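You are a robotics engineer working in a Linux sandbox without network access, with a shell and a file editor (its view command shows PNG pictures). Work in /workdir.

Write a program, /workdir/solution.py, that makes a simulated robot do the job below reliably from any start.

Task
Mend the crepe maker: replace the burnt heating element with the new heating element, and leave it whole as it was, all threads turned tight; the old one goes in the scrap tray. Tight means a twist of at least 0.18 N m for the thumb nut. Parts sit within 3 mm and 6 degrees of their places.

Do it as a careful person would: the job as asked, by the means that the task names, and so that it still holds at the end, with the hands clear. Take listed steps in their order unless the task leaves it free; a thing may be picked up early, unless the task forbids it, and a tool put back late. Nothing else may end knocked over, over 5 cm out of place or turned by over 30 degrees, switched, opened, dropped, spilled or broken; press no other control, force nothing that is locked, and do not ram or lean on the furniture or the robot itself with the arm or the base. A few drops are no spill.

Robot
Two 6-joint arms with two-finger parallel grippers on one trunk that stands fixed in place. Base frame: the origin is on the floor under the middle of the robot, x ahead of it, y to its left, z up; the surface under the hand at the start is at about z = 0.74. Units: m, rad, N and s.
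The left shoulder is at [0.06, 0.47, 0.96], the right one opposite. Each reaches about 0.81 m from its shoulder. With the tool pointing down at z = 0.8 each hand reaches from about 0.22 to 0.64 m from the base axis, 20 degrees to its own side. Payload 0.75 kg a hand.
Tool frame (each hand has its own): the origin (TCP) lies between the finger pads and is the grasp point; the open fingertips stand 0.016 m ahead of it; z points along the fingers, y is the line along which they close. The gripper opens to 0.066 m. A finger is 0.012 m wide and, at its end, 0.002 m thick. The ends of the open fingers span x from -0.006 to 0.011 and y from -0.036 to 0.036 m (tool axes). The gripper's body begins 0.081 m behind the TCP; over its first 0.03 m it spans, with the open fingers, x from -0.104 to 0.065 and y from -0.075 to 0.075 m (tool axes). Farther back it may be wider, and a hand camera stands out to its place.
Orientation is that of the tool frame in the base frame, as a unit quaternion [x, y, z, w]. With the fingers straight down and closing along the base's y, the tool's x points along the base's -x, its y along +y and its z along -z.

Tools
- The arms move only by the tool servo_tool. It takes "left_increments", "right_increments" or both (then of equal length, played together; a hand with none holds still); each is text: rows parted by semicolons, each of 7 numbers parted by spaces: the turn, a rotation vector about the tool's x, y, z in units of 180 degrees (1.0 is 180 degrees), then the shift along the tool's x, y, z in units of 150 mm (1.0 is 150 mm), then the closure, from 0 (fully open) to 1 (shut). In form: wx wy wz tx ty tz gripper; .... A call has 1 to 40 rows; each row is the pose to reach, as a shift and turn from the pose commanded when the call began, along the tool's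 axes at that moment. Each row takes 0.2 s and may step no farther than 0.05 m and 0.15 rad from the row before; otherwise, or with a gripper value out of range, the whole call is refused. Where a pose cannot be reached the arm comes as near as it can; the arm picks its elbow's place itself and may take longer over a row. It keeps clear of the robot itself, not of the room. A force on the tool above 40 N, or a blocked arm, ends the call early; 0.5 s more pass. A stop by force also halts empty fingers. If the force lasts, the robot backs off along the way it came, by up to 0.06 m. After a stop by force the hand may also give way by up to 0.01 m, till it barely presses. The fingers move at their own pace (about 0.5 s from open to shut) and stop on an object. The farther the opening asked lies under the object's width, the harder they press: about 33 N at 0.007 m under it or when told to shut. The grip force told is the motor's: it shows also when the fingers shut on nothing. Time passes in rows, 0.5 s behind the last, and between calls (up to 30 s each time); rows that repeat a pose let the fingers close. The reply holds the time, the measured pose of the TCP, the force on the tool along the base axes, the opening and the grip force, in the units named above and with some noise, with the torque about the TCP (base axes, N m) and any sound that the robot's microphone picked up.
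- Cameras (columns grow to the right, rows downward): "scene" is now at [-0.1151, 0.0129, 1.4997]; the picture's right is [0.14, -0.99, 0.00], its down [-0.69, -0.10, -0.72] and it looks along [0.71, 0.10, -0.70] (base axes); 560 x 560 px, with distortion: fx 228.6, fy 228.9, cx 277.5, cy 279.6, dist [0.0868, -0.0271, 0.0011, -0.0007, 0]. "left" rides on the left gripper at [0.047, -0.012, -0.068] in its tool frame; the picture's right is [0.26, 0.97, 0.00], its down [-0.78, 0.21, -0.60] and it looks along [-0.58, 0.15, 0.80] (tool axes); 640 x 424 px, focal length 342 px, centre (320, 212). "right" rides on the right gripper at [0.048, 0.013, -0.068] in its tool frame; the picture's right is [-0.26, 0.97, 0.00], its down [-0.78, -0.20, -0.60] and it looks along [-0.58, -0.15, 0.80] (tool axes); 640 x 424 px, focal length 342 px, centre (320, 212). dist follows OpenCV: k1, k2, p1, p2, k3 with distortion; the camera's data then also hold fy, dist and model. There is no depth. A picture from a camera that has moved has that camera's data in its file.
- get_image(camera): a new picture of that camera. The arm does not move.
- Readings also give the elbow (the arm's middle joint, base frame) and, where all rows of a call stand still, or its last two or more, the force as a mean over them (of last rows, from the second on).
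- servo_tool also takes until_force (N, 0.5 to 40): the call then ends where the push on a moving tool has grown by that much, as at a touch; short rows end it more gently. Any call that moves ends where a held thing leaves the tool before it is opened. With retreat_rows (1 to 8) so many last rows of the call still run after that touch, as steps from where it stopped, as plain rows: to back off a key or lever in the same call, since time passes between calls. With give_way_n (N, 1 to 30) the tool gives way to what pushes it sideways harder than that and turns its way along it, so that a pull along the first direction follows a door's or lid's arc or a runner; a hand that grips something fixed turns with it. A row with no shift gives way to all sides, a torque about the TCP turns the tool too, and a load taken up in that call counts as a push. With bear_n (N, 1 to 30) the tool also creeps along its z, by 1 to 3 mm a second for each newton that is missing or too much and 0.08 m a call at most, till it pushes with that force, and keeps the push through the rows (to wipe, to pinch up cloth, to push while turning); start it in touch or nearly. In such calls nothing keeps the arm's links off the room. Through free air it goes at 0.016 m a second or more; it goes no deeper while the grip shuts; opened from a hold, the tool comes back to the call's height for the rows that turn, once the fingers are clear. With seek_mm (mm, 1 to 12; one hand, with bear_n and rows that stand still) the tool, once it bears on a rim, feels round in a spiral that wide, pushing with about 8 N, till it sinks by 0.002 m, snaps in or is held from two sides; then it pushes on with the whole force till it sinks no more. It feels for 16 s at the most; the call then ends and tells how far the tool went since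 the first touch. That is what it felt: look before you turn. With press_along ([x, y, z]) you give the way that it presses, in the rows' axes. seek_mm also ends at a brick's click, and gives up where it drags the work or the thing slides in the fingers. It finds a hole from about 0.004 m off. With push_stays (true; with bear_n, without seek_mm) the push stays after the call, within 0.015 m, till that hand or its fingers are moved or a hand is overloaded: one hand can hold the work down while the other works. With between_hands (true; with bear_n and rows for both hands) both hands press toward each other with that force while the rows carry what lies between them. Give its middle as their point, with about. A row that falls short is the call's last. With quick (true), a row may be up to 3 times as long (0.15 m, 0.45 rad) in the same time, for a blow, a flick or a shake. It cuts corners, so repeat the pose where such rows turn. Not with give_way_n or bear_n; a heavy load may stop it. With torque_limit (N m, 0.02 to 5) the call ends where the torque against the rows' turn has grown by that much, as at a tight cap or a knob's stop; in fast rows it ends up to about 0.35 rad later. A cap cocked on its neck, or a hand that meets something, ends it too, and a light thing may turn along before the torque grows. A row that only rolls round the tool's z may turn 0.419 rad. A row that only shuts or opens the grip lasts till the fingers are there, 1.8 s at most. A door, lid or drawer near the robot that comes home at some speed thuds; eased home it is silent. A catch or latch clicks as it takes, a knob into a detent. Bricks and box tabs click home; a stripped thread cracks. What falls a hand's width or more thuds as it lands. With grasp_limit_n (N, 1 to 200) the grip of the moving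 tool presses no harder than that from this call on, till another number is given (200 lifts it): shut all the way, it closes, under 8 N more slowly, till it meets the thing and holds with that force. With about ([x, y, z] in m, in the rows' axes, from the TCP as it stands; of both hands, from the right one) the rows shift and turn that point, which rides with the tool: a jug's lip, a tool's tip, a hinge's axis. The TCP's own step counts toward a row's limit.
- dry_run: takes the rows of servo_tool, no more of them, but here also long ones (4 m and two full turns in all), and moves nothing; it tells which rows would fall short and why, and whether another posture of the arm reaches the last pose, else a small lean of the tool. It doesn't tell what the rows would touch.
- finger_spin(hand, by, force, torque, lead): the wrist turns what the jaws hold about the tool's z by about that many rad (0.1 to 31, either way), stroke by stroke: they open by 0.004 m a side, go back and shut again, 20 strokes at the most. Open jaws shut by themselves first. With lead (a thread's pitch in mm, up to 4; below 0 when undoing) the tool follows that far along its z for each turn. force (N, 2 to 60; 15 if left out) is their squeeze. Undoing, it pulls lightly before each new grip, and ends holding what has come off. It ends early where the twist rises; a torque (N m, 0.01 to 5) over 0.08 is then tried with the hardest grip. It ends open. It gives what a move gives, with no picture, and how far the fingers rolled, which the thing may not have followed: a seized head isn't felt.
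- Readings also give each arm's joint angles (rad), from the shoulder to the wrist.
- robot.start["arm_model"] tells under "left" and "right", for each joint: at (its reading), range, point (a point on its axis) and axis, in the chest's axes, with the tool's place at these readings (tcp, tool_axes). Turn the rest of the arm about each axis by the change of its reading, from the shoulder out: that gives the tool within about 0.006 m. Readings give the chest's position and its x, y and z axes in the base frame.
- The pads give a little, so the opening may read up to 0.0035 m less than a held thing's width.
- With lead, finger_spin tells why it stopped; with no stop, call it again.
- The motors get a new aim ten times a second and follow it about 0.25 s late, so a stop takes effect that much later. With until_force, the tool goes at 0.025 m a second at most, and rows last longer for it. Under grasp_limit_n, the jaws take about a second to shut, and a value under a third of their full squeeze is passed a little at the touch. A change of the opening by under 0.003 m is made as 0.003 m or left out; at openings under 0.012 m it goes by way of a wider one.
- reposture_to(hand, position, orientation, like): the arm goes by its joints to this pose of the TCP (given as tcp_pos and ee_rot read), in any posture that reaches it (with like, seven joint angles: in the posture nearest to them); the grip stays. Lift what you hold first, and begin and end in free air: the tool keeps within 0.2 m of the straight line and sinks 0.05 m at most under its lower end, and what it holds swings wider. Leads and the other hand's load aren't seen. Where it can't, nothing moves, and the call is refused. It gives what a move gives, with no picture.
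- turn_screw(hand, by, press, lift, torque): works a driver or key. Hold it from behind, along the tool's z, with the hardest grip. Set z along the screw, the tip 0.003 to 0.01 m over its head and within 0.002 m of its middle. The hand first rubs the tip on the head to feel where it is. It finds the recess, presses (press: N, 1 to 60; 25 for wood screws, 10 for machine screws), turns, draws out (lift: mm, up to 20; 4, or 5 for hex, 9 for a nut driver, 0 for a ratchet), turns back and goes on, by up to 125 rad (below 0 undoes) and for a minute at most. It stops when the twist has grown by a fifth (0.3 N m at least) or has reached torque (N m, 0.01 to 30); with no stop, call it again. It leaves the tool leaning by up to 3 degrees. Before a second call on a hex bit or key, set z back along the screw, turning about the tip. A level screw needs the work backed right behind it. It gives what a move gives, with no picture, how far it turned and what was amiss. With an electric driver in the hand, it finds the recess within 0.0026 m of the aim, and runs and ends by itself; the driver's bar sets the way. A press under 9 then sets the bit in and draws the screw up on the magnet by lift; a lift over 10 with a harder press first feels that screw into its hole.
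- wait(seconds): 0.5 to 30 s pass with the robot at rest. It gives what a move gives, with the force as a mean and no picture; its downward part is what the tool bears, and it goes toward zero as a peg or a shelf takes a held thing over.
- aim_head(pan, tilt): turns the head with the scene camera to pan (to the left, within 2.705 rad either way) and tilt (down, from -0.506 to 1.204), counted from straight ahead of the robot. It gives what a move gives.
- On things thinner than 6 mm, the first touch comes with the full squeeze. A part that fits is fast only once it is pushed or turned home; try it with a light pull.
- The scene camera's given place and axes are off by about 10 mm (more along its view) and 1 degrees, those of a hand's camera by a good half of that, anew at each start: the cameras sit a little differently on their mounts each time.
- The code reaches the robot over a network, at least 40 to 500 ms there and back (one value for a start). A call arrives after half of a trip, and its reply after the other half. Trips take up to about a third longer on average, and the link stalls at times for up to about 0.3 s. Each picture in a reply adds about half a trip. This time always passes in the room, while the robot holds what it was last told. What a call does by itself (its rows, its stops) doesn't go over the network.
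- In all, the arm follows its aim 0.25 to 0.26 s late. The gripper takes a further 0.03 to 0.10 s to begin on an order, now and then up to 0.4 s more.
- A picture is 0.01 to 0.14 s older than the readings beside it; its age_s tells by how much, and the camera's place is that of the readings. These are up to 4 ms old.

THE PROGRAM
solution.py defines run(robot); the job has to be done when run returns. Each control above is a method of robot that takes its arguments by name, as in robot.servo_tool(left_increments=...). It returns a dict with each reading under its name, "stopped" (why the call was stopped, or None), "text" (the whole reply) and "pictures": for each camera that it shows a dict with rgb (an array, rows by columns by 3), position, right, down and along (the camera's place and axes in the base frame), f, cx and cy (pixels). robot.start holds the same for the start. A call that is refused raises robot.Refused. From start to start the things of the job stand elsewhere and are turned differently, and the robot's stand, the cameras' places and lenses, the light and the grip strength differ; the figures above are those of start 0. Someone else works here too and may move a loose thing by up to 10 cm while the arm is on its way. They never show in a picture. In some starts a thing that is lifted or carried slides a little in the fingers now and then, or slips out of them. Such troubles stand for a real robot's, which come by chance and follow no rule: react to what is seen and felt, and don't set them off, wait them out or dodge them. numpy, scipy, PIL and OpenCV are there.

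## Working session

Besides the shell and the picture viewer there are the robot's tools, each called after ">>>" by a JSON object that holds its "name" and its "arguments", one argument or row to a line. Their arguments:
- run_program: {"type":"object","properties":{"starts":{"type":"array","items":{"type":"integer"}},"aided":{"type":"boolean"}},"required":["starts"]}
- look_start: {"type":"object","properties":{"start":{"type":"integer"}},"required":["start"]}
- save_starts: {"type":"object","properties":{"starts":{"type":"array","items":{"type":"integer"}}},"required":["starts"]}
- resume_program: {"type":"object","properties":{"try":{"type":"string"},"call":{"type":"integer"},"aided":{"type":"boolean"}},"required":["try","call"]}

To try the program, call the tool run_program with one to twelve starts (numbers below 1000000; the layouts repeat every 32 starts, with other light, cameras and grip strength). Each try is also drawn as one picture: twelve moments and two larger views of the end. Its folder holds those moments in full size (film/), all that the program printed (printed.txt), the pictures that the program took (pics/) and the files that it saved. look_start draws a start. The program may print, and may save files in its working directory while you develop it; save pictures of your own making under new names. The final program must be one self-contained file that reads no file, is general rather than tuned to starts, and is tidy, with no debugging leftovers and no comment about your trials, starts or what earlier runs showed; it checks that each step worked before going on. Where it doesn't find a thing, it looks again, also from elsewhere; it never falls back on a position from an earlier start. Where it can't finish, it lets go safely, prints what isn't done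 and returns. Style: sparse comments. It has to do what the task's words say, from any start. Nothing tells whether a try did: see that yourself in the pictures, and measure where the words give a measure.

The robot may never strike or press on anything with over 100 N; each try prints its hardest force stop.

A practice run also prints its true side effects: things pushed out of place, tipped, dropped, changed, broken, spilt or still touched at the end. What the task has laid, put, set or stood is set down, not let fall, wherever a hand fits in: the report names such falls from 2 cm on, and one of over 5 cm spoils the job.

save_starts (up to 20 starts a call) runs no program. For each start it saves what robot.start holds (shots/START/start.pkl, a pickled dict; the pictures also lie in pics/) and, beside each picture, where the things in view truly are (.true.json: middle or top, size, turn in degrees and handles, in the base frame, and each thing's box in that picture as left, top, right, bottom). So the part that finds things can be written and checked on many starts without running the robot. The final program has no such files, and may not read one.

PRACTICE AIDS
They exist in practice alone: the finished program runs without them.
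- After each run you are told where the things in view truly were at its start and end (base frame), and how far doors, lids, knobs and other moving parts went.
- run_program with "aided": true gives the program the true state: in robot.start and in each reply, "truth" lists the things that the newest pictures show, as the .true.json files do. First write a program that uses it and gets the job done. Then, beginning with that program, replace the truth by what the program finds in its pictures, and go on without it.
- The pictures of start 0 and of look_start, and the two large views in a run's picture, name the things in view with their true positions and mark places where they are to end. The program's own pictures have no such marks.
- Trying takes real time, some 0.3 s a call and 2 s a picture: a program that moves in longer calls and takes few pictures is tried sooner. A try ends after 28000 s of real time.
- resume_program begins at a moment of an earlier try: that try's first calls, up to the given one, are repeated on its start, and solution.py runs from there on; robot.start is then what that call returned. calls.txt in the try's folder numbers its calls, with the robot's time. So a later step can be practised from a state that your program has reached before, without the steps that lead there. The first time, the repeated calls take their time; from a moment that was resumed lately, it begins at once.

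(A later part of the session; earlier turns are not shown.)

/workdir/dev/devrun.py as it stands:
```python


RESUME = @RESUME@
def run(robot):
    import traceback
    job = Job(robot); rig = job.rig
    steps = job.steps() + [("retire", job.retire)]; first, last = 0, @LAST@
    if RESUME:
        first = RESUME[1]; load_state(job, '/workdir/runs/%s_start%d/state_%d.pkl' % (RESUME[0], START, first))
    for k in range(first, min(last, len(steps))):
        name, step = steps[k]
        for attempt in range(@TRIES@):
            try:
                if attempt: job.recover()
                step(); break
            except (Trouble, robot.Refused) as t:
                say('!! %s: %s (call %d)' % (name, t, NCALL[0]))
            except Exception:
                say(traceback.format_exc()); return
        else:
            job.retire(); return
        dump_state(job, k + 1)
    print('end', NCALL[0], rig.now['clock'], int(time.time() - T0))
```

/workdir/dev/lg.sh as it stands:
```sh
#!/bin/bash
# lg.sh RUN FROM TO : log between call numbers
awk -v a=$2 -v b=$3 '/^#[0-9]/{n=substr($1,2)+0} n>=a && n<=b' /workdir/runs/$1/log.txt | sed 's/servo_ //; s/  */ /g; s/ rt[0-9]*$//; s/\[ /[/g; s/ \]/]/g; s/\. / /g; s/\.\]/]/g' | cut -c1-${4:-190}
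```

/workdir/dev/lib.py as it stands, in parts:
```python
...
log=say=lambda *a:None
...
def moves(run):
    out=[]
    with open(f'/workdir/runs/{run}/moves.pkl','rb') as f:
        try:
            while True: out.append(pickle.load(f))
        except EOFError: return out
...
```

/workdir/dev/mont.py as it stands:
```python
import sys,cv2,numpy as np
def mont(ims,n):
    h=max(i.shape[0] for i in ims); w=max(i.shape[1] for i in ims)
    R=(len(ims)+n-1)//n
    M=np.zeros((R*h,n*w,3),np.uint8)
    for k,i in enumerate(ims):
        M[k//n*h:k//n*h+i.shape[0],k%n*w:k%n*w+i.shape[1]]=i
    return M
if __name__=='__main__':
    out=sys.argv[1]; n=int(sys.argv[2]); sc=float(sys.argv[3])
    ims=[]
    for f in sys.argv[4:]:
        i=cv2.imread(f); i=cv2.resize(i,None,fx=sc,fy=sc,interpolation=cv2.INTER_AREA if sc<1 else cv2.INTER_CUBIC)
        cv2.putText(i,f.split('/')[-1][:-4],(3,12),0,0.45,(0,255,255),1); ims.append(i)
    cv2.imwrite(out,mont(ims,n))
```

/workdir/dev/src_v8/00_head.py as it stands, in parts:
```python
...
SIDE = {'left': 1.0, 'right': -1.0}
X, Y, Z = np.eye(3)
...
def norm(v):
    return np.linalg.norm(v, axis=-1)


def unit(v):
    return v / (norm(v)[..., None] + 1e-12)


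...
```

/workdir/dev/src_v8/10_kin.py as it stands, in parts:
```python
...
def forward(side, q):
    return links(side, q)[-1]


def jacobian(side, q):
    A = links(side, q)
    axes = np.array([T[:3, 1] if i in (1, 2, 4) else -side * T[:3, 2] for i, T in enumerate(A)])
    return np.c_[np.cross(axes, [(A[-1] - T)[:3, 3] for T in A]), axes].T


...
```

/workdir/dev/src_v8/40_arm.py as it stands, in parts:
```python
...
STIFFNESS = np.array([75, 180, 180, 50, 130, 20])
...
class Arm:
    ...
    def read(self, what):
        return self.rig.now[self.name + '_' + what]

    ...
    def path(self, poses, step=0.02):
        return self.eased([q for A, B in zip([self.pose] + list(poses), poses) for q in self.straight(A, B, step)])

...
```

```bash
cd /workdir/dev; ./lg.sh 020_start206 196 222 210 | grep -v "pic "; echo; ./lg.sh 020_start202 283 400 170 | grep -v "pic \|^maker" | head -130
```

```text
#196 463.8 left=3 L[360.5 578.6 766.3] F[1.2, -0.7, 2.4] T[0.0, 0.09, 0.07] op 26.9/32
#197 465.0 left=1 L[359.9 579 765.7] F[1.1, -0.6, 3.1] T[0.01, 0.07, 0.08] op 44.9/0
#198 466.5 left=4 L[360.4 578.6 801.5] F[-0.5, -0.4, -5.2] T[0.01, -0.03, -0.03] op 44.9/0
spot inner thumb nut 0.96 135 [-0 4.2 -0.6 -0.1 0.1 0]
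way up: hole 1.00 boss 0.23
STATE 7 call 199 rt 1645
parks {'burnt element': [340.0, 565.0, 0.0], 'clamp bar': [625.0, 430.0, -135.0]}
#200 473.4 left=27 L[405.5 226.6 872.5] F[0.7, 0.7, 2.6] T[0.02, 0.08, 0.01] op 35.9/0
maker 0.86 995 12 [0 -0.2 -0 0 -0 0.1] [0 0 0.1 0.2 -0.1 0.1]
spot clamp bar 0.94 260 [0.2 0.3 -1 1.7 -0.7 -0.1]
#202 476.1 left=6 L[404.8 226.4 831.4] F[-2.4, 1.6, 2.1] T[0.03, -0.03, 0.04] op 35.9/0
#203 477.3 left=1 L[405.6 226.7 831.3] F[0.7, -2.3, 4.4] T[0.16, 0.06, 0.04] op 19.6/33
#204 478.8 left=4 L[406 226.7 858.5] F[0.9, -0.4, -5.1] T[-0.06, -0.05, -0.01] op 19.6/33
#205 480.3 left=4 L[405.7 227 875] F[1.1, -1.8, -3.8] T[0.05, -0.03, 0.02] op 19.6/33
load 0.93 128 18 [1 0.3 -0.7 5.4 -0.4 -0] tilt 5.4
maker 0.91 560 12 [-0.1 -0.2 -0 0 0 -0] [-0 -0 -0.1 0.3 0.2 -0.2]
** !! take the clamp bar off: there is no place within reach for the clamp bar (call 206)
#207 482.1 left=2 right=2 L[406.2 227 875.5] F[2.9, -2.2, -2.2] T[0.04, 0.11, 0.09] op 19.6/33 R[197.8 -700.1 989.3] F[-1.9, 2.0, -1.4] T[-0.02, 0.0, 0.02] op 65.8/0
#208 483.9 left=5 L[405.9 228.4 904.6] F[0.9, -1.3, -4.8] T[-0.07, -0.02, 0.03] op 19.6/33
load 0.91 125 18 [-1 0 -0 0.1 -0.4 -0.1] tilt 5.2
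maker 0.96 665 12 [-0 -0 -0 0 0 -0] [-0 0 -0.2 0.1 0 -0]
#210 490.8 left=27 L[328.7 443.4 775.8] F[0.4, -0.9, 2.5] T[-0.01, 0.08, 0.02] op 19.6/33
load 0.96 131 18 [0.4 0.1 0.2 0 0.4 0.2] tilt 1.5
maker 0.74 57 12 [0 0 0 0 0 0] [-0.1 -3.1 -2.3 0.6 0 -0.4]
#212 492.9 left=3 L[326.4 447 760.6] F[0.3, 1.2, 2.1] T[-0.03, 0.04, 0.0] op 19.6/33
#213 493.8 left=1 L[325.6 446.9 760.2] F[0.5, 0.2, 2.2] T[-0.02, -0.1, 0.07] op 35.5/0
#214 495.3 left=4 L[322.8 450.7 796.2] F[4.6, -0.1, -4.2] T[-0.02, -0.08, -0.04] op 35.5/0
spot clamp bar 1.00 197 [-0.1 -1.8 -0.7 -0 0.1 -0.2]
parks {'burnt element': [340.0, 565.0, 0.0], 'clamp bar': [625.0, 430.0, -135.0]}
#216 501.8 left=25 L[335 456.1 801] F[0.4, 1.1, 1.9] T[0.0, 0.07, 0.04] op 35.5/0
maker 0.74 222 12 [-2.2 -3.3 -0.2 -0.1 -0 0.3] [-2.1 1 1.3 0.9 -0.5 0.5]
spot clamp bar 0.99 243 [-2.5 1.2 0.2 -1.8 0.1 -0.2]
#218 504.8 left=6 L[326.2 443.8 761.5] F[0.7, 1.5, 2.0] T[0.01, 0.05, 0.01] op 35.5/0
#219 506.1 left=1 L[325.4 443.2 761.2] F[-0.1, 0.6, 3.3] T[0.07, 0.0, -0.04] op 19.6/33
#220 507.8 left=5 L[324.2 442.1 791.5] F[-0.1, -0.3, -5.0] T[0.06, -0.06, -0.02] op 19.6/33
load 0.98 127 18 [-0 -1.1 -0.3 0.3 0.4 -0.3] tilt 0.9
maker 0.80 125 12 [-0.7 -0.7 -0 -0 -0 0] [-0.1 -0.3 0.2 0.1 -0.4 0.1]
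#222 515.9 left=33 L[623.1 427.2 774.9] F[0.3, -0.2, 1.5] T[-0.03, 0.13, -0.05] op 19.6/33

#283 594.8 left=2 L[331.2 214.4 840.5] F[-0.4, -1.2, -3.5] T[0.0, -0.23, 0.03] op 25.3/33 stops so far: 1
#284 595.8 left=1 L[331.5 214.6 840.6] F[0.1, -1.7, -2.0] T[-0.01, 0.07, 0.11] op 43.3/0 stops so far: 1
#285 597.2 left=4 L[331.6 216.2 877.6] F[-0.5, 0.0, -3.4] T[0.02, -0.08, 0.04] op 43.3/0 stops so far: 1
** seated new element 0.95 [-0.5 -0 1.3 -0 0.7 -0] [-0.4 -0 1.3]
STATE 10 call 286 rt 2325
#287 602.5 left=20 L[550.1 425.4 801.7] F[1.8, 0.3, 2.8] T[-0.03, 0.05, 0.02] op 34.3/0 stops so far: 1
spot clamp bar 0.83 252 [20.5 18.9 -2.6 9.3 -0.2 -1.3]
#289 604.8 left=4 L[558.3 400.5 790.3] F[9.2, -0.7, -3.3] T[-0.03, 0.08, -0.07] op 34.3/0 stops so far: 1
spot clamp bar 0.82 220 [13.5 13.5 0 -9.1 0.1 -0.2]
#291 607.0 left=4 L[581.6 391.6 800] F[-10.3, 1.2, 1.7] T[0.05, -0.05, 0.01] op 34.3/0 stops so far: 1
spot clamp bar 0.85 244 [16.1 -0.4 0.5 0.6 -0 0]
#293 608.8 left=2 L[579.6 374.7 800.2] F[-6.3, 1.9, 1.6] T[-0.04, 0.06, -0.08] op 34.3/0 stops so far: 1
#294 610.4 left=5 L[580.4 374.9 760.8] F[-0.4, 1.0, 3.2] T[-0.05, 0.08, 0.05] op 34.3/0 stops so far: 1
#295 611.4 left=1 L[579.1 375 759.5] F[-7.5, 1.4, 1.9] T[-0.14, -0.12, 0.09] op 19.1/33 stops so far: 1
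#296 612.6 left=3 L[577.2 375.1 782.5] F[-0.4, 0.5, -5.0] T[0.03, -0.06, 0.05] op 19.1/33 stops so far: 1
load 0.84 195 18 [2.4 -0.1 -0.5 1.7 0.2 0.3] tilt 0.7
#298 617.2 left=17 L[403.4 223.8 879.6] F[1.1, 0.1, 2.3] T[0.05, 0.07, 0.02] op 19.1/33 stops so far: 1
load 0.84 191 18 [4.8 -0.3 0.8 -0.2 1 0.4] tilt 1.8
#300 619.0 left=3 L[406.5 229.2 865.4] F[1.2, -2.2, 2.0] T[0.12, 0.01, 0.05] op 19.1/34 stops so far: 1
load 0.78 180 18 [1.1 0 0.1 0.7 -0.3 -0.1] tilt 0.8
aim [array([-0.1, -1.4, -8.7])] [array([0 , 15.9, 0 , 4.1, -5.2, -0])]
#302 620.5 left=2 L[404.9 228.9 857.3] F[-2.1, 0.5, 2.8] T[0.12, -0.03, 0.01] op 19.1/33 stops so far: 1
load 0.80 189 18 [1.6 -0 -0.3 -0.7 0.5 0.1] tilt 0.9
aim [array([-1.8, 0.9, -0.8])] [array([0 , 0 , 0 , -10.5, 0 , 0])]
#304 622.1 left=1 L[404.8 229.5 857.6] F[-4.3, 0.7, 3.4] T[-0.04, 0.08, 0.05] op 19.1/34 stops so far: 1
load 0.81 189 18 [-0 -0 0 -0 0 0] tilt 1.0
aim [array([-1.2, 0.7, -0.9])] [array([0 , 0 , 0 , -7.5, -0 , 0])]
#306 623.4 left=1 L[405.6 230.4 857] F[-2.0, -0.2, 4.3] T[-0.03, 0.14, 0.05] op 19.1/33 stops so far: 1
load 0.82 192 18 [-0.3 0 -0 0 -0.1 -0] tilt 0.9
aim [array([-0.2, -0.1, -0.7])] [array([0., 0., 0., -0., -0., -0])]
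#308 625.0 left=2 L[405.9 230.5 857.4] F[-5.8, 2.3, 8.7] T[-0.18, -0.04, 0.05] op 19.1/32 stops so far: 1
load 0.80 188 18 [0.2 -0 0 -0 0 0] tilt 1.0
sunk [array([0.2, 0.1, 24.4])] [[-5.8, 2.3, 8.7]]
#310 629.9 left=19 L[407.8 229.9 857.3] F[-0.8, -0.1, 11.2] T[0.0, 0.05, -0.11] op 19.1/33 stops so far: 1
#311 630.7 left=1 L[407.8 230.1 856.8] F[-3.3, 2.1, 14.9] T[-0.13, 0.07, -0.04] op 19.1/34 stops so far: 1
load 0.81 196 18 [-0.4 0.3 -0.6 0.5 -3.7 -0.7] tilt 2.5
sunk [array([0.3, 2 , 23.1])] [[-3.3, 2.1, 14.9]]
#313 632.3 left=2 L[405.6 230.7 860.1] F[-5.1, 3.7, -0.3] T[-0.05, -0.02, -0.08] op 19.1/33 stops so far: 1
load 0.83 198 18 [0 0 -0 -0.1 -0 0] tilt 1.1
aim [array([1.3, 0.2, -2.2])] [array([0 , 0 , 0 , 4.8, -7.2, 0])]
#315 633.7 left=1 L[407.1 229.3 859.7] F[-4.2, 3.0, -0.2] T[0.12, 0.04, -0.05] op 19.1/33 stops so far: 1
load 0.83 201 18 [-0.6 0 0 0.1 -0.3 -0.1] tilt 0.5
aim [array([0.8, -0.9, -2.2])] [array([0 , 0 , 0 , 6.2, -0 , -0])]
#317 635.1 left=1 L[407.2 228.3 860.2] F[-4.6, 4.2, 0.4] T[0.09, 0.0, -0.09] op 19.1/33 stops so far: 1
load 0.83 199 18 [-0.2 -0 0 -0 -0.1 -0] tilt 0.6
aim [array([0 , -0.6, -2.3])] [array([0., 0., 0., 0., -0., -0])]
#319 636.7 left=2 L[406.5 228.1 856.6] F[-4.2, 5.0, 2.9] T[0.0, -0.11, -0.06] op 19.1/33 stops so far: 1
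load 0.82 197 18 [0.1 -0 0 -0 0.1 0] tilt 0.9
sunk [array([0 , -0.2, 22.8])] [[-4.2, 5.0, 2.9]]
#321 641.6 left=19 L[406.1 226.4 856.8] F[-0.5, 0.9, 4.5] T[0.05, 0.09, -0.06] op 19.1/33 stops so far: 1
#322 642.5 left=1 L[406.9 225.6 856.7] F[-0.3, 0.7, 9.4] T[-0.01, 0.14, -0.02] op 19.1/33 stops so far: 1
load 0.84 203 18 [0.1 -0 -0 -0 0 0] tilt 0.8
sunk [array([2.5, 0.2, 22.6])] [[-0.3, 0.7, 9.4]]
#324 644.0 left=2 L[406.1 229.3 861.9] F[4.3, -3.7, -4.2] T[-0.02, -0.01, -0.07] op 19.1/33 stops so far: 1
load 0.81 194 18 [1.8 -0.3 1.1 -0.4 1.8 0.4] tilt 2.8
aim [array([-0.4, 1.1, -5.4])] [array([0 , 7.9, 0 , -5 , -9.5, 0])]
#326 645.5 left=1 L[407.1 228.8 858.8] F[-2.7, 1.5, 2.0] T[0.1, 0.04, -0.03] op 19.1/33 stops so far: 1
load 0.79 191 18 [-0.2 0 0 0.2 -0.1 -0] tilt 2.8
aim [array([-0.6, 0.2, -2.5])] [array([0., 0., 0., -3., -0., -0])]
#328 646.9 left=1 L[407.8 229.6 858.4] F[-2.6, 2.2, -0.8] T[-0.05, -0.03, -0.03] op 19.1/33 stops so far: 1
load 0.81 194 18 [-0.2 -0 0 -0 -0.1 -0] tilt 2.8
aim [array([0.9, -0.3, -2])] [array([0 , 0 , 0 , 4.3, -4 , -5.4])]
#330 648.2 left=1 L[408.6 228.6 857.9] F[-0.6, 0.4, 1.7] T[0.1, 0.03, 0.06] op 19.1/33 stops so far: 1
load 0.80 191 18 [0 -0 0 -0.1 0.1 0] tilt 2.6
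aim [array([-0.6, -0.9, -1.7])] [array([0 , 0 , 0 , 0 , 2.9, 0])]
#332 649.6 left=1 L[408.7 228.5 857.9] F[1.8, -0.6, 0.5] T[0.1, 0.05, 0.06] op 19.1/33 stops so far: 1
load 0.81 193 18 [-0 -0 0 -0 0 0] tilt 2.5
aim [array([-0.5, -0.8, -1.7])] [array([0 , 0 , 0 , 0 , 2.3, 0])]
#334 651.0 left=1 L[407.9 228.5 857.9] F[1.3, 0.6, 0.3] T[0.09, -0.12, -0.04] op 19.1/33 stops so far: 1
#335 652.0 left=2 L[407.9 228.7 856.7] F[-0.7, 2.5, 7.3] T[-0.05, 0.02, -0.02] op 19.1/33 stops so far: 1
load 0.82 194 18 [0.2 -0 0.1 -0.1 0.1 0] tilt 2.7
sunk [array([0.3, -0.1, 23.8])] [[-0.7, 2.5, 7.3]]
#337 656.9 left=19 L[406.7 228.9 856.7] F[-2.2, 2.0, 8.7] T[-0.11, 0.02, -0.04] op 19.1/33 stops so far: 1
#338 657.8 left=1 L[406.9 228.8 856.7] F[-3.7, 3.2, 11.0] T[-0.22, -0.04, -0.05] op 19.1/33 stops so far: 1
load 0.82 196 18 [0.4 -0 0 0 -0.2 -0] tilt 2.8
sunk [array([0.5, -1.1, 23.9])] [[-3.7, 3.2, 11.0]]
#340 659.3 left=2 L[408 230 862] F[6.4, -5.4, -2.7] T[0.13, 0.02, 0.04] op 19.1/33 stops so far: 1
load 0.83 198 18 [-0.5 0 0 0 -0.1 -0] tilt 0.7
aim [array([0.7, -0.1, -5.9])] [array([0 , 9 , 0 , 3.2, -8.7, 0])]
#342 660.7 left=1 L[406.9 228.8 859.5] F[0.7, -1.2, 1.5] T[0.14, 0.02, 0.0] op 19.1/33 stops so far: 1
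load 0.80 191 18 [0.2 -0 0.1 0 0 0] tilt 0.7
aim [array([-0.9, 1.1, -3.5])] [array([0 , 3.3, 0 , -7 , -5.8, 0])]
#344 662.0 left=1 L[408.6 229.3 857.3] F[0.7, -0.7, 1.8] T[0.07, 0.14, -0.01] op 19.1/33 stops so far: 1
load 0.84 204 18 [-0.6 0.4 -1.3 0.4 -1.7 -0.4] tilt 1.7
aim [array([0.3, -1.1, -0.1])] [array([0 , 0 , 0 , 5.1, 3.4, 7.6])]
#346 663.4 left=1 L[408.3 229.1 857] F[0.9, -0.8, 1.1] T[0.1, 0.01, -0.11] op 19.1/33 stops so far: 1
load 0.85 206 18 [-0.9 -0 0.1 0 -0.1 -0] tilt 1.9
aim [array([0.9, -0.7, -0])] [array([0 , 0 , 0 , 6.3, 0 , 0])]
#348 664.7 left=1 L[407 229.4 856.3] F[-4.3, 1.7, 2.2] T[0.05, -0.04, -0.08] op 19.1/33 stops so far: 1
load 0.83 203 18 [0.3 -0 0 -0 0.2 0.1] tilt 1.6
aim [array([0.9, 0.7, 0.8])] [array([0 , -0 , 0 , 0 , -4.1, -0])]
#350 666.1 left=1 L[407 229.3 856.3] F[-4.3, 2.5, 3.3] T[0.0, -0.07, -0.07] op 19.1/33 stops so far: 1
#351 666.9 left=1 L[407.7 228.8 856.2] F[-1.8, 1.9, 8.2] T[0.03, 0.08, -0.13] op 19.1/33 stops so far: 1
load 0.85 205 18 [-0.3 -0 -0 0 -0.2 -0.1] tilt 2.0
sunk [array([-0.7, -0.1, 22.6])] [[-1.8, 1.9, 8.2]]
#353 671.8 left=19 L[409.9 229.5 855.8] F[2.5, -1.3, 11.5] T[-0.1, 0.16, -0.07] op 19.1/33 stops so far: 1
#354 672.7 left=1 L[410.1 229.5 855.8] F[-0.9, 0.9, 12.9] T[-0.05, 0.19, -0.07] op 19.1/33 stops so far: 1
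load 0.82 197 18 [-0.3 -0 0.1 0.1 -0.3 -0.1] tilt 2.7
sunk [array([-1.6, 2 , 22.5])] [[-0.9, 0.9, 12.9]]
** !! put the clamp bar back: the clamp bar does not go on (call 355)
#356 674.2 left=2 right=2 L[409.7 229.6 856.1] F[-2.7, 2.9, -1.8] T[0.0, 0.07, 0.03] op 19.1/33 R[196.4 -700.6 991.2] F[-1.3, 1.6, -0.9] T[-0.07, -0.05, 0.06] op 65.8/0 s
#357 675.8 left=5 L[409.2 229.4 881.6] F[0.1, -0.2, -4.5] T[0.04, -0.11, 0.04] op 19.1/33 stops so far: 1
load 0.83 197 18 [1.2 -0.4 1.3 -0.5 1.7 0.4] tilt 1.9
#359 680.8 left=19 L[550.8 437.9 772.4] F[-1.8, 0.7, 2.2] T[0.0, 0.07, -0.05] op 19.1/33 stops so far: 1
load 0.85 202 18 [-0.8 0.3 -0.6 0.3 -1 -0.3] tilt 1.8
#361 682.5 left=3 L[549.4 430.7 760] F[-7.2, 1.7, 1.7] T[-0.04, 0.11, -0.04] op 19.1/32 stops so far: 1
#362 683.5 left=1 L[550.9 430.1 761.1] F[-8.7, 1.3, 1.6] T[0.02, -0.09, -0.06] op 34.0/0 stops so far: 1
#363 684.9 left=4 L[549.9 425.1 794] F[0.5, 0.3, -3.3] T[0.02, -0.06, 0.0] op 34.0/0 stops so far: 1
spot clamp bar 0.86 229 [2.1 -0.4 0.6 -0.5 0 0.5]
#365 688.6 left=13 L[550.7 423 806.1] F[1.8, -0.5, 1.8] T[0.03, 0.08, 0.06] op 34.0/0 stops so far: 1
spot clamp bar 1.00 300 [28.1 0.3 -0.2 0.8 0.3 0.1]
#367 690.5 left=2 L[547.7 393.6 796.2] F[-7.7, 1.8, 1.4] T[0.08, 0.05, -0.08] op 34.0/0 stops so far: 1
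spot clamp bar 1.00 253 [0.6 0.5 -0.7 1.6 -0 -0]
#369 692.9 left=5 L[555.8 400.1 764.7] F[0.5, -0.2, 8.0] T[-0.1, 0.43, 0.02] op 33.4/0 stops so far: 1
#370 693.7 left=1 L[555.5 400.4 764.6] F[0.3, 3.7, 11.6] T[-0.46, 0.55, -0.08] op 33.1/0 stops so far: 1
#371 694.6 left=1 L[555.6 400.5 764.6] F[7.9, 4.0, 14.5] T[-0.51, 0.8, -0.11] op 33.3/0 stops so far: 1
#372 695.6 left=1 L[551.3 398.2 760] F[0.5, 3.0, 10.9] T[0.15, -0.17, 0.09] op 19.3/33 stops so far: 1
#373 696.8 left=3 L[542.1 391.6 774.8] F[4.9, 0.1, -4.8] T[-0.03, -0.07, 0.04] op 19.3/33 stops so far: 1
load 1.00 218 18 [1.5 1.5 0.6 2.1 0.3 0.2] tilt 0.5
#375 701.5 left=18 L[407.3 223.2 880.9] F[1.1, -0.9, 2.3] T[0.12, 0.01, 0.06] op 19.3/33 stops so far: 1
load 0.98 213 18 [-0.2 -0.3 0.6 -0.3 0.4 0.2] tilt 0.9
#377 703.3 left=3 L[411.3 223.3 864.6] F[0.3, -0.8, 2.4] T[0.09, 0.01, 0.03] op 19.3/33 stops so far: 1
load 0.98 219 18 [0.8 0.3 -1.2 0.1 -0.7 -0.2] tilt 0.6
aim [array([0.2, -2.9, -6.4])] [array([0 , 10.4, 0 , 10.2, 0 , -5.3])]
#379 704.6 left=1 L[408.8 222.8 859.5] F[-1.7, -0.1, 1.0] T[0.05, -0.11, 0.05] op 19.3/33 stops so far: 1
load 0.96 211 18 [-0.2 -0 0.4 0.5 0.4 0.2] tilt 0.5
aim [array([0.1, -0.2, -1.5])] [array([0., 0., 0., 0., -0., -0])]
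#381 706.2 left=2 L[406.7 222.9 853.3] F[-2.2, 1.1, 0.2] T[0.0, -0.01, -0.02] op 19.3/33 stops so far: 1
load 0.99 215 18 [-0.9 -0.2 0.6 -0.5 -0.2 -0.1] tilt 1.7
sunk [array([-1.1, -2.1, 19.6])] [[-2.2, 1.1, 0.2]]
```

```bash
cd /workdir/dev; cat > t32.py <<'EOF'
from lib import *
import re
for d in sorted(glob.glob('/workdir/runs/02*_*')+glob.glob('/workdir/runs/019_*')):
    run=os.path.basename(d); L=open(d+'/log.txt',errors='ignore').read().split('\n'); M={m['call']:m for m in moves(run)}
    calls=[]
    for i,l in enumerate(L):
        if l.startswith('** tow'):
            c=[(int(x[1:].split()[0]),x) for x in L[i-3:i] if x.startswith('#')]
            c=[(n,x) for n,x in c if n in M and len(M[n]['cmd'])>0]
            n,x=c[0]; m=M[n]; s=SIDE[m['arm']]
            p0,p1=forward(s,m['q0'])[:3,3],forward(s,m['q'])[:3,3]; u=unit((forward(s,m['cmd'][-1])[:3,3]-p0)*(1,1,0))
            J=jacobian(s,m['q'])[:3]; C=J@np.diag(1/STIFFNESS)@J.T; F=np.array(m['F'])
            print(run[2:],m['arm'][0],'rows %2d moved %3.0f'%(len(m['cmd']),norm(p1-p0)*1e3),'F along %5.1f across %5.1f z %5.1f'%(-F@u,-F@np.cross(Z,u),-F[2]),'c %.2f cz %.2f mm/N'%(u@C@u*1e3,Z@C@u*1e3),'' if m['ok'] else 'STOP '+x.split('stopped')[-1][:70])
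EOF
python3 t32.py
```

```text
9_start160 l rows 12 moved  96 F along  22.1 across  -9.7 z   4.0 c 1.83 cz -0.68 mm/N 
9_start160 l rows 12 moved  96 F along  29.1 across -13.1 z   0.9 c 2.25 cz 0.56 mm/N 
9_start163 r rows  4 moved  47 F along   5.2 across  -7.4 z  -0.6 c 3.12 cz 0.68 mm/N 
9_start163 l rows 18 moved 178 F along  23.8 across  -1.0 z  11.5 c 1.07 cz -0.92 mm/N 
9_start166 l rows 15 moved 147 F along  25.4 across  -4.4 z  10.0 c 1.01 cz -0.95 mm/N 
9_start166 l rows  1 moved   3 F along   1.0 across   0.0 z  -2.9 c 2.28 cz -0.69 mm/N 
9_start166 l rows  5 moved  48 F along   8.1 across   7.8 z  -0.9 c 2.71 cz 0.84 mm/N 
9_start166 l rows  5 moved   2 F along  22.9 across  22.0 z  -8.8 c 3.02 cz 0.28 mm/N 
9_start168 l rows 11 moved  80 F along  19.9 across -10.0 z   7.5 c 2.45 cz -0.52 mm/N 
9_start168 l rows 11 moved  79 F along  24.2 across  -9.1 z  -0.3 c 2.68 cz 0.48 mm/N 
9_start169 l rows 19 moved 171 F along  24.5 across  -0.4 z   8.7 c 1.53 cz -0.61 mm/N 
9_start169 l rows  8 moved  56 F along  22.3 across -12.0 z   6.9 c 1.80 cz -0.66 mm/N 
9_start169 l rows 19 moved 172 F along  31.0 across   6.3 z  -2.6 c 1.54 cz 0.63 mm/N 
9_start169 l rows  4 moved   1 F along  14.5 across -21.4 z   3.5 c 4.10 cz -0.26 mm/N 
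9_start169 r rows  9 moved  58 F along   7.1 across  10.3 z  -1.7 c 5.28 cz -0.05 mm/N 
9_start169 r rows  5 moved   0 F along  10.8 across   5.6 z   0.2 c 5.37 cz -0.09 mm/N 
9_start173 r rows  1 moved   1 F along   3.0 across -12.0 z  -0.5 c 4.65 cz 0.37 mm/N 
9_start173 l rows 16 moved 158 F along  26.1 across  -6.1 z  10.4 c 0.95 cz -1.01 mm/N 
9_start173 r rows  4 moved  40 F along  -1.0 across   1.1 z  -2.8 c 4.63 cz 0.38 mm/N 
9_start173 r rows  9 moved  18 F along  19.1 across  -0.9 z  -1.0 c 5.01 cz -0.25 mm/N 
9_start173 r rows  8 moved   7 F along  17.0 across   9.6 z   4.6 c 5.05 cz -0.24 mm/N 
9_start173 l rows  1 moved   1 F along   0.9 across  -0.8 z  -2.0 c 2.02 cz -0.32 mm/N 
9_start173 r rows  6 moved   2 F along  13.0 across  14.5 z   0.3 c 5.00 cz 0.01 mm/N 
9_start175 l rows 14 moved 136 F along  23.2 across  -0.7 z   7.8 c 1.04 cz -0.84 mm/N 
9_start175 l rows 12 moved 112 F along  19.4 across   5.0 z   8.7 c 1.15 cz -0.73 mm/N 
9_start175 l rows  1 moved   1 F along   2.2 across   0.9 z   4.1 c 1.02 cz 0.92 mm/N 
9_start175 l rows 10 moved  80 F along  31.4 across  -3.5 z  -5.6 c 0.90 cz 0.71 mm/N 
9_start177 l rows 12 moved 102 F along  13.6 across   9.4 z   4.7 c 2.77 cz -0.12 mm/N 
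9_start177 l rows 13 moved 104 F along  21.4 across  -8.8 z   7.1 c 2.29 cz -0.68 mm/N 
9_start177 l rows 13 moved  94 F along  25.1 across  10.7 z  -6.1 c 2.85 cz 0.22 mm/N 
9_start177 l rows  3 moved   1 F along  13.3 across   8.4 z  -1.0 c 3.15 cz 0.06 mm/N 
9_start177 l rows  4 moved  45 F along   6.8 across   8.8 z  -0.7 c 3.06 cz 0.74 mm/N 
9_start177 l rows  8 moved  20 F along  17.3 across -22.1 z  -4.4 c 5.70 cz 0.31 mm/N 
9_start180 l rows 12 moved 102 F along  27.7 across  -1.9 z   3.4 c 1.22 cz -0.79 mm/N 
9_start180 l rows  1 moved   1 F along   1.9 across   4.8 z   0.2 c 3.18 cz 0.28 mm/N 
9_start180 l rows  1 moved   1 F along   1.9 across   9.1 z  -0.8 c 4.98 cz 0.08 mm/N 
9_start180 r rows  6 moved  34 F along  29.2 across   3.3 z   7.4 c 0.81 cz -1.02 mm/N 
9_start184 l rows  9 moved  49 F along  25.5 across  10.8 z  -1.3 c 2.25 cz 0.59 mm/N 
9_start184 l rows 16 moved 150 F along  21.6 across   2.0 z  -0.9 c 1.12 cz -0.78 mm/N 
9_start184 l rows  1 moved   2 F along   7.0 across   2.5 z  -0.0 c 1.27 cz 0.71 mm/N 
9_start184 l rows  7 moved  45 F along  21.4 across   4.7 z   6.3 c 1.47 cz -0.72 mm/N 
0_start199 l rows 18 moved 196 F along  11.9 across  -1.2 z   0.3 c 3.59 cz -0.48 mm/N 
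0_start199 l rows 19 moved 221 F along  24.7 across -14.8 z  -0.4 c 3.99 cz 0.59 mm/N 
0_start199 l rows  1 moved   4 F along   0.6 across  -0.3 z  -1.9 c 4.31 cz -0.58 mm/N 
0_start202 r rows  1 moved   5 F along   4.7 across  -9.0 z  -1.4 c 3.20 cz 0.62 mm/N 
0_start202 l rows 17 moved 169 F along  24.3 across   0.4 z   6.6 c 1.62 cz -0.49 mm/N 
0_start202 l rows 19 moved 190 F along  20.5 across  -0.3 z   5.3 c 1.80 cz 0.62 mm/N 
0_start202 r rows  6 moved 102 F along   8.7 across   8.8 z   7.2 c 4.82 cz 0.16 mm/N 
0_start202 r rows  1 moved   7 F along   1.6 across   0.6 z   3.4 c 2.43 cz 0.68 mm/N 
0_start202 l rows  5 moved  38 F along  18.1 across  -5.1 z   1.7 c 1.68 cz -0.65 mm/N 
0_start203 l rows 15 moved 152 F along  20.2 across  -3.3 z  -0.0 c 1.55 cz -0.61 mm/N 
0_start203 l rows 11 moved 109 F along  17.0 across -10.3 z   4.9 c 3.25 cz -0.40 mm/N 
0_start203 l rows 18 moved 173 F along  31.6 across  -5.5 z   7.6 c 1.24 cz 0.72 mm/N 
0_start203 l rows 12 moved 113 F along  26.1 across  -9.1 z   8.2 c 1.76 cz 0.65 mm/N 
0_start204 l rows 11 moved  94 F along  24.1 across  -0.7 z  -0.0 c 1.41 cz -0.63 mm/N 
0_start204 l rows 10 moved  89 F along  26.6 across  -0.2 z   9.4 c 1.14 cz 0.74 mm/N 
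0_start206 l rows 12 moved 115 F along  19.3 across  -8.0 z   3.5 c 2.41 cz -0.52 mm/N 
0_start206 l rows 13 moved 129 F along  24.6 across -11.8 z   9.8 c 2.87 cz 0.52 mm/N 
0_start210 l rows 17 moved 189 F along  17.9 across  -7.6 z   0.7 c 3.01 cz -0.43 mm/N 
0_start211 l rows 16 moved 170 F along  17.6 across  -5.5 z   2.0 c 2.32 cz -0.64 mm/N 
0_start211 l rows 17 moved 185 F along  12.1 across  -1.8 z   6.1 c 2.83 cz 0.67 mm/N 
0_start213 l rows 15 moved 151 F along  25.2 across  -9.7 z  -0.8 c 1.64 cz -0.89 mm/N 
0_start213 l rows  9 moved  72 F along  20.5 across   6.8 z  10.1 c 2.81 cz 0.44 mm/N 
0_start213 l rows 12 moved 117 F along  20.8 across -14.2 z   5.5 c 4.85 cz 0.36 mm/N 
0_start213 l rows  5 moved  38 F along  15.8 across  -1.2 z  -0.3 c 3.50 cz -0.10 mm/N 
0_start213 l rows  4 moved  78 F along  11.4 across -11.1 z  14.5 c 6.08 cz 0.21 mm/N 
0_start213 l rows  1 moved   5 F along   9.7 across  -4.5 z   0.9 c 2.61 cz -0.80 mm/N 
0_start213 l rows  4 moved  49 F along  10.7 across  13.3 z  11.6 c 3.35 cz 0.26 mm/N 
0_start218 l rows 17 moved 171 F along  18.5 across  -5.3 z  -0.8 c 2.09 cz -0.79 mm/N 
0_start218 l rows  1 moved   1 F along   3.6 across  -4.0 z   2.6 c 3.26 cz -0.44 mm/N 
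0_start223 l rows 15 moved 148 F along  21.3 across   0.8 z  -0.0 c 1.83 cz -0.56 mm/N 
0_start223 l rows  1 moved   3 F along   1.6 across  -4.1 z   2.1 c 2.86 cz -0.18 mm/N 
0_start223 l rows  5 moved  64 F along  11.2 across -11.6 z  14.4 c 4.25 cz 0.15 mm/N 
```

```bash
cd /workdir/dev; ls; wc -l src/*; cat build.sh final.sh
```

```text
ba.py
base0.py
base1.py
build.sh
buildd.sh
buildf.sh
devdrop.py
devflip.py
devhead.py
devrun.py
e.py
ecommon.py
exp.sh
final.sh
fing.py
fric.py
inner.py
inner2.py
k.py
kerr.py
kerr2.py
kin.py
lay.py
lg.sh
lib.py
mk.pkl
mk.py
mont.py
rep.sh
sim.py
simall.sh
src
src_old
src_v2
src_v3
src_v4
src_v4_bak
src_v5
src_v6
src_v7
src_v8
stiff.py
sub.py
t1.py
t10.py
t11.py
t12.py
t13.py
t14.py
t15.py
t16.py
t17.py
t18.py
t19.py
t2.py
t20.py
t21.py
t22.py
t23.py
t24.py
t25.py
t26.py
t27.py
t28.py
t29.py
t3.py
t30.py
t31.py
t32.py
t4.py
t5.py
t6.py
t7.py
t8.py
t9.py
tab.py
tab2.py
tables.pkl
unused.py
vm.py
x1.py
z.py
    88 src/00_head.py
    50 src/10_kin.py
   323 src/20_vision.py
   148 src/30_shapes.py
   340 src/40_arm.py
    77 src/45_table.py
   236 src/50_planner.py
   239 src/55_looking.py
   382 src/60_handling.py
   119 src/65_nuts.py
   362 src/70_job.py
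    23 src/90_run.py
  2387 total
#!/bin/bash
# usage: build.sh LAST TRIES [RESUME]   e.g. build.sh 99 3 "('020',5)"
cd /workdir/dev
( cat src/[0-8]*.py devhead.py; sed "s/@LAST@/$1/; s/@TRIES@/$2/; s/@RESUME@/${3:-None}/" devrun.py ) > ../solution.py
python3 -m py_compile ../solution.py
#!/bin/bash
# final.sh [OUT]: the tidy program, without the development log
cd /workdir/dev; out=${1:-../solution.py}
cat src/*.py | grep -vE '^\s*(log|say)\(' > $out
python3 -m py_compile $out && grep -nE '\b(log|say|extra|mmdeg)\(' $out
```

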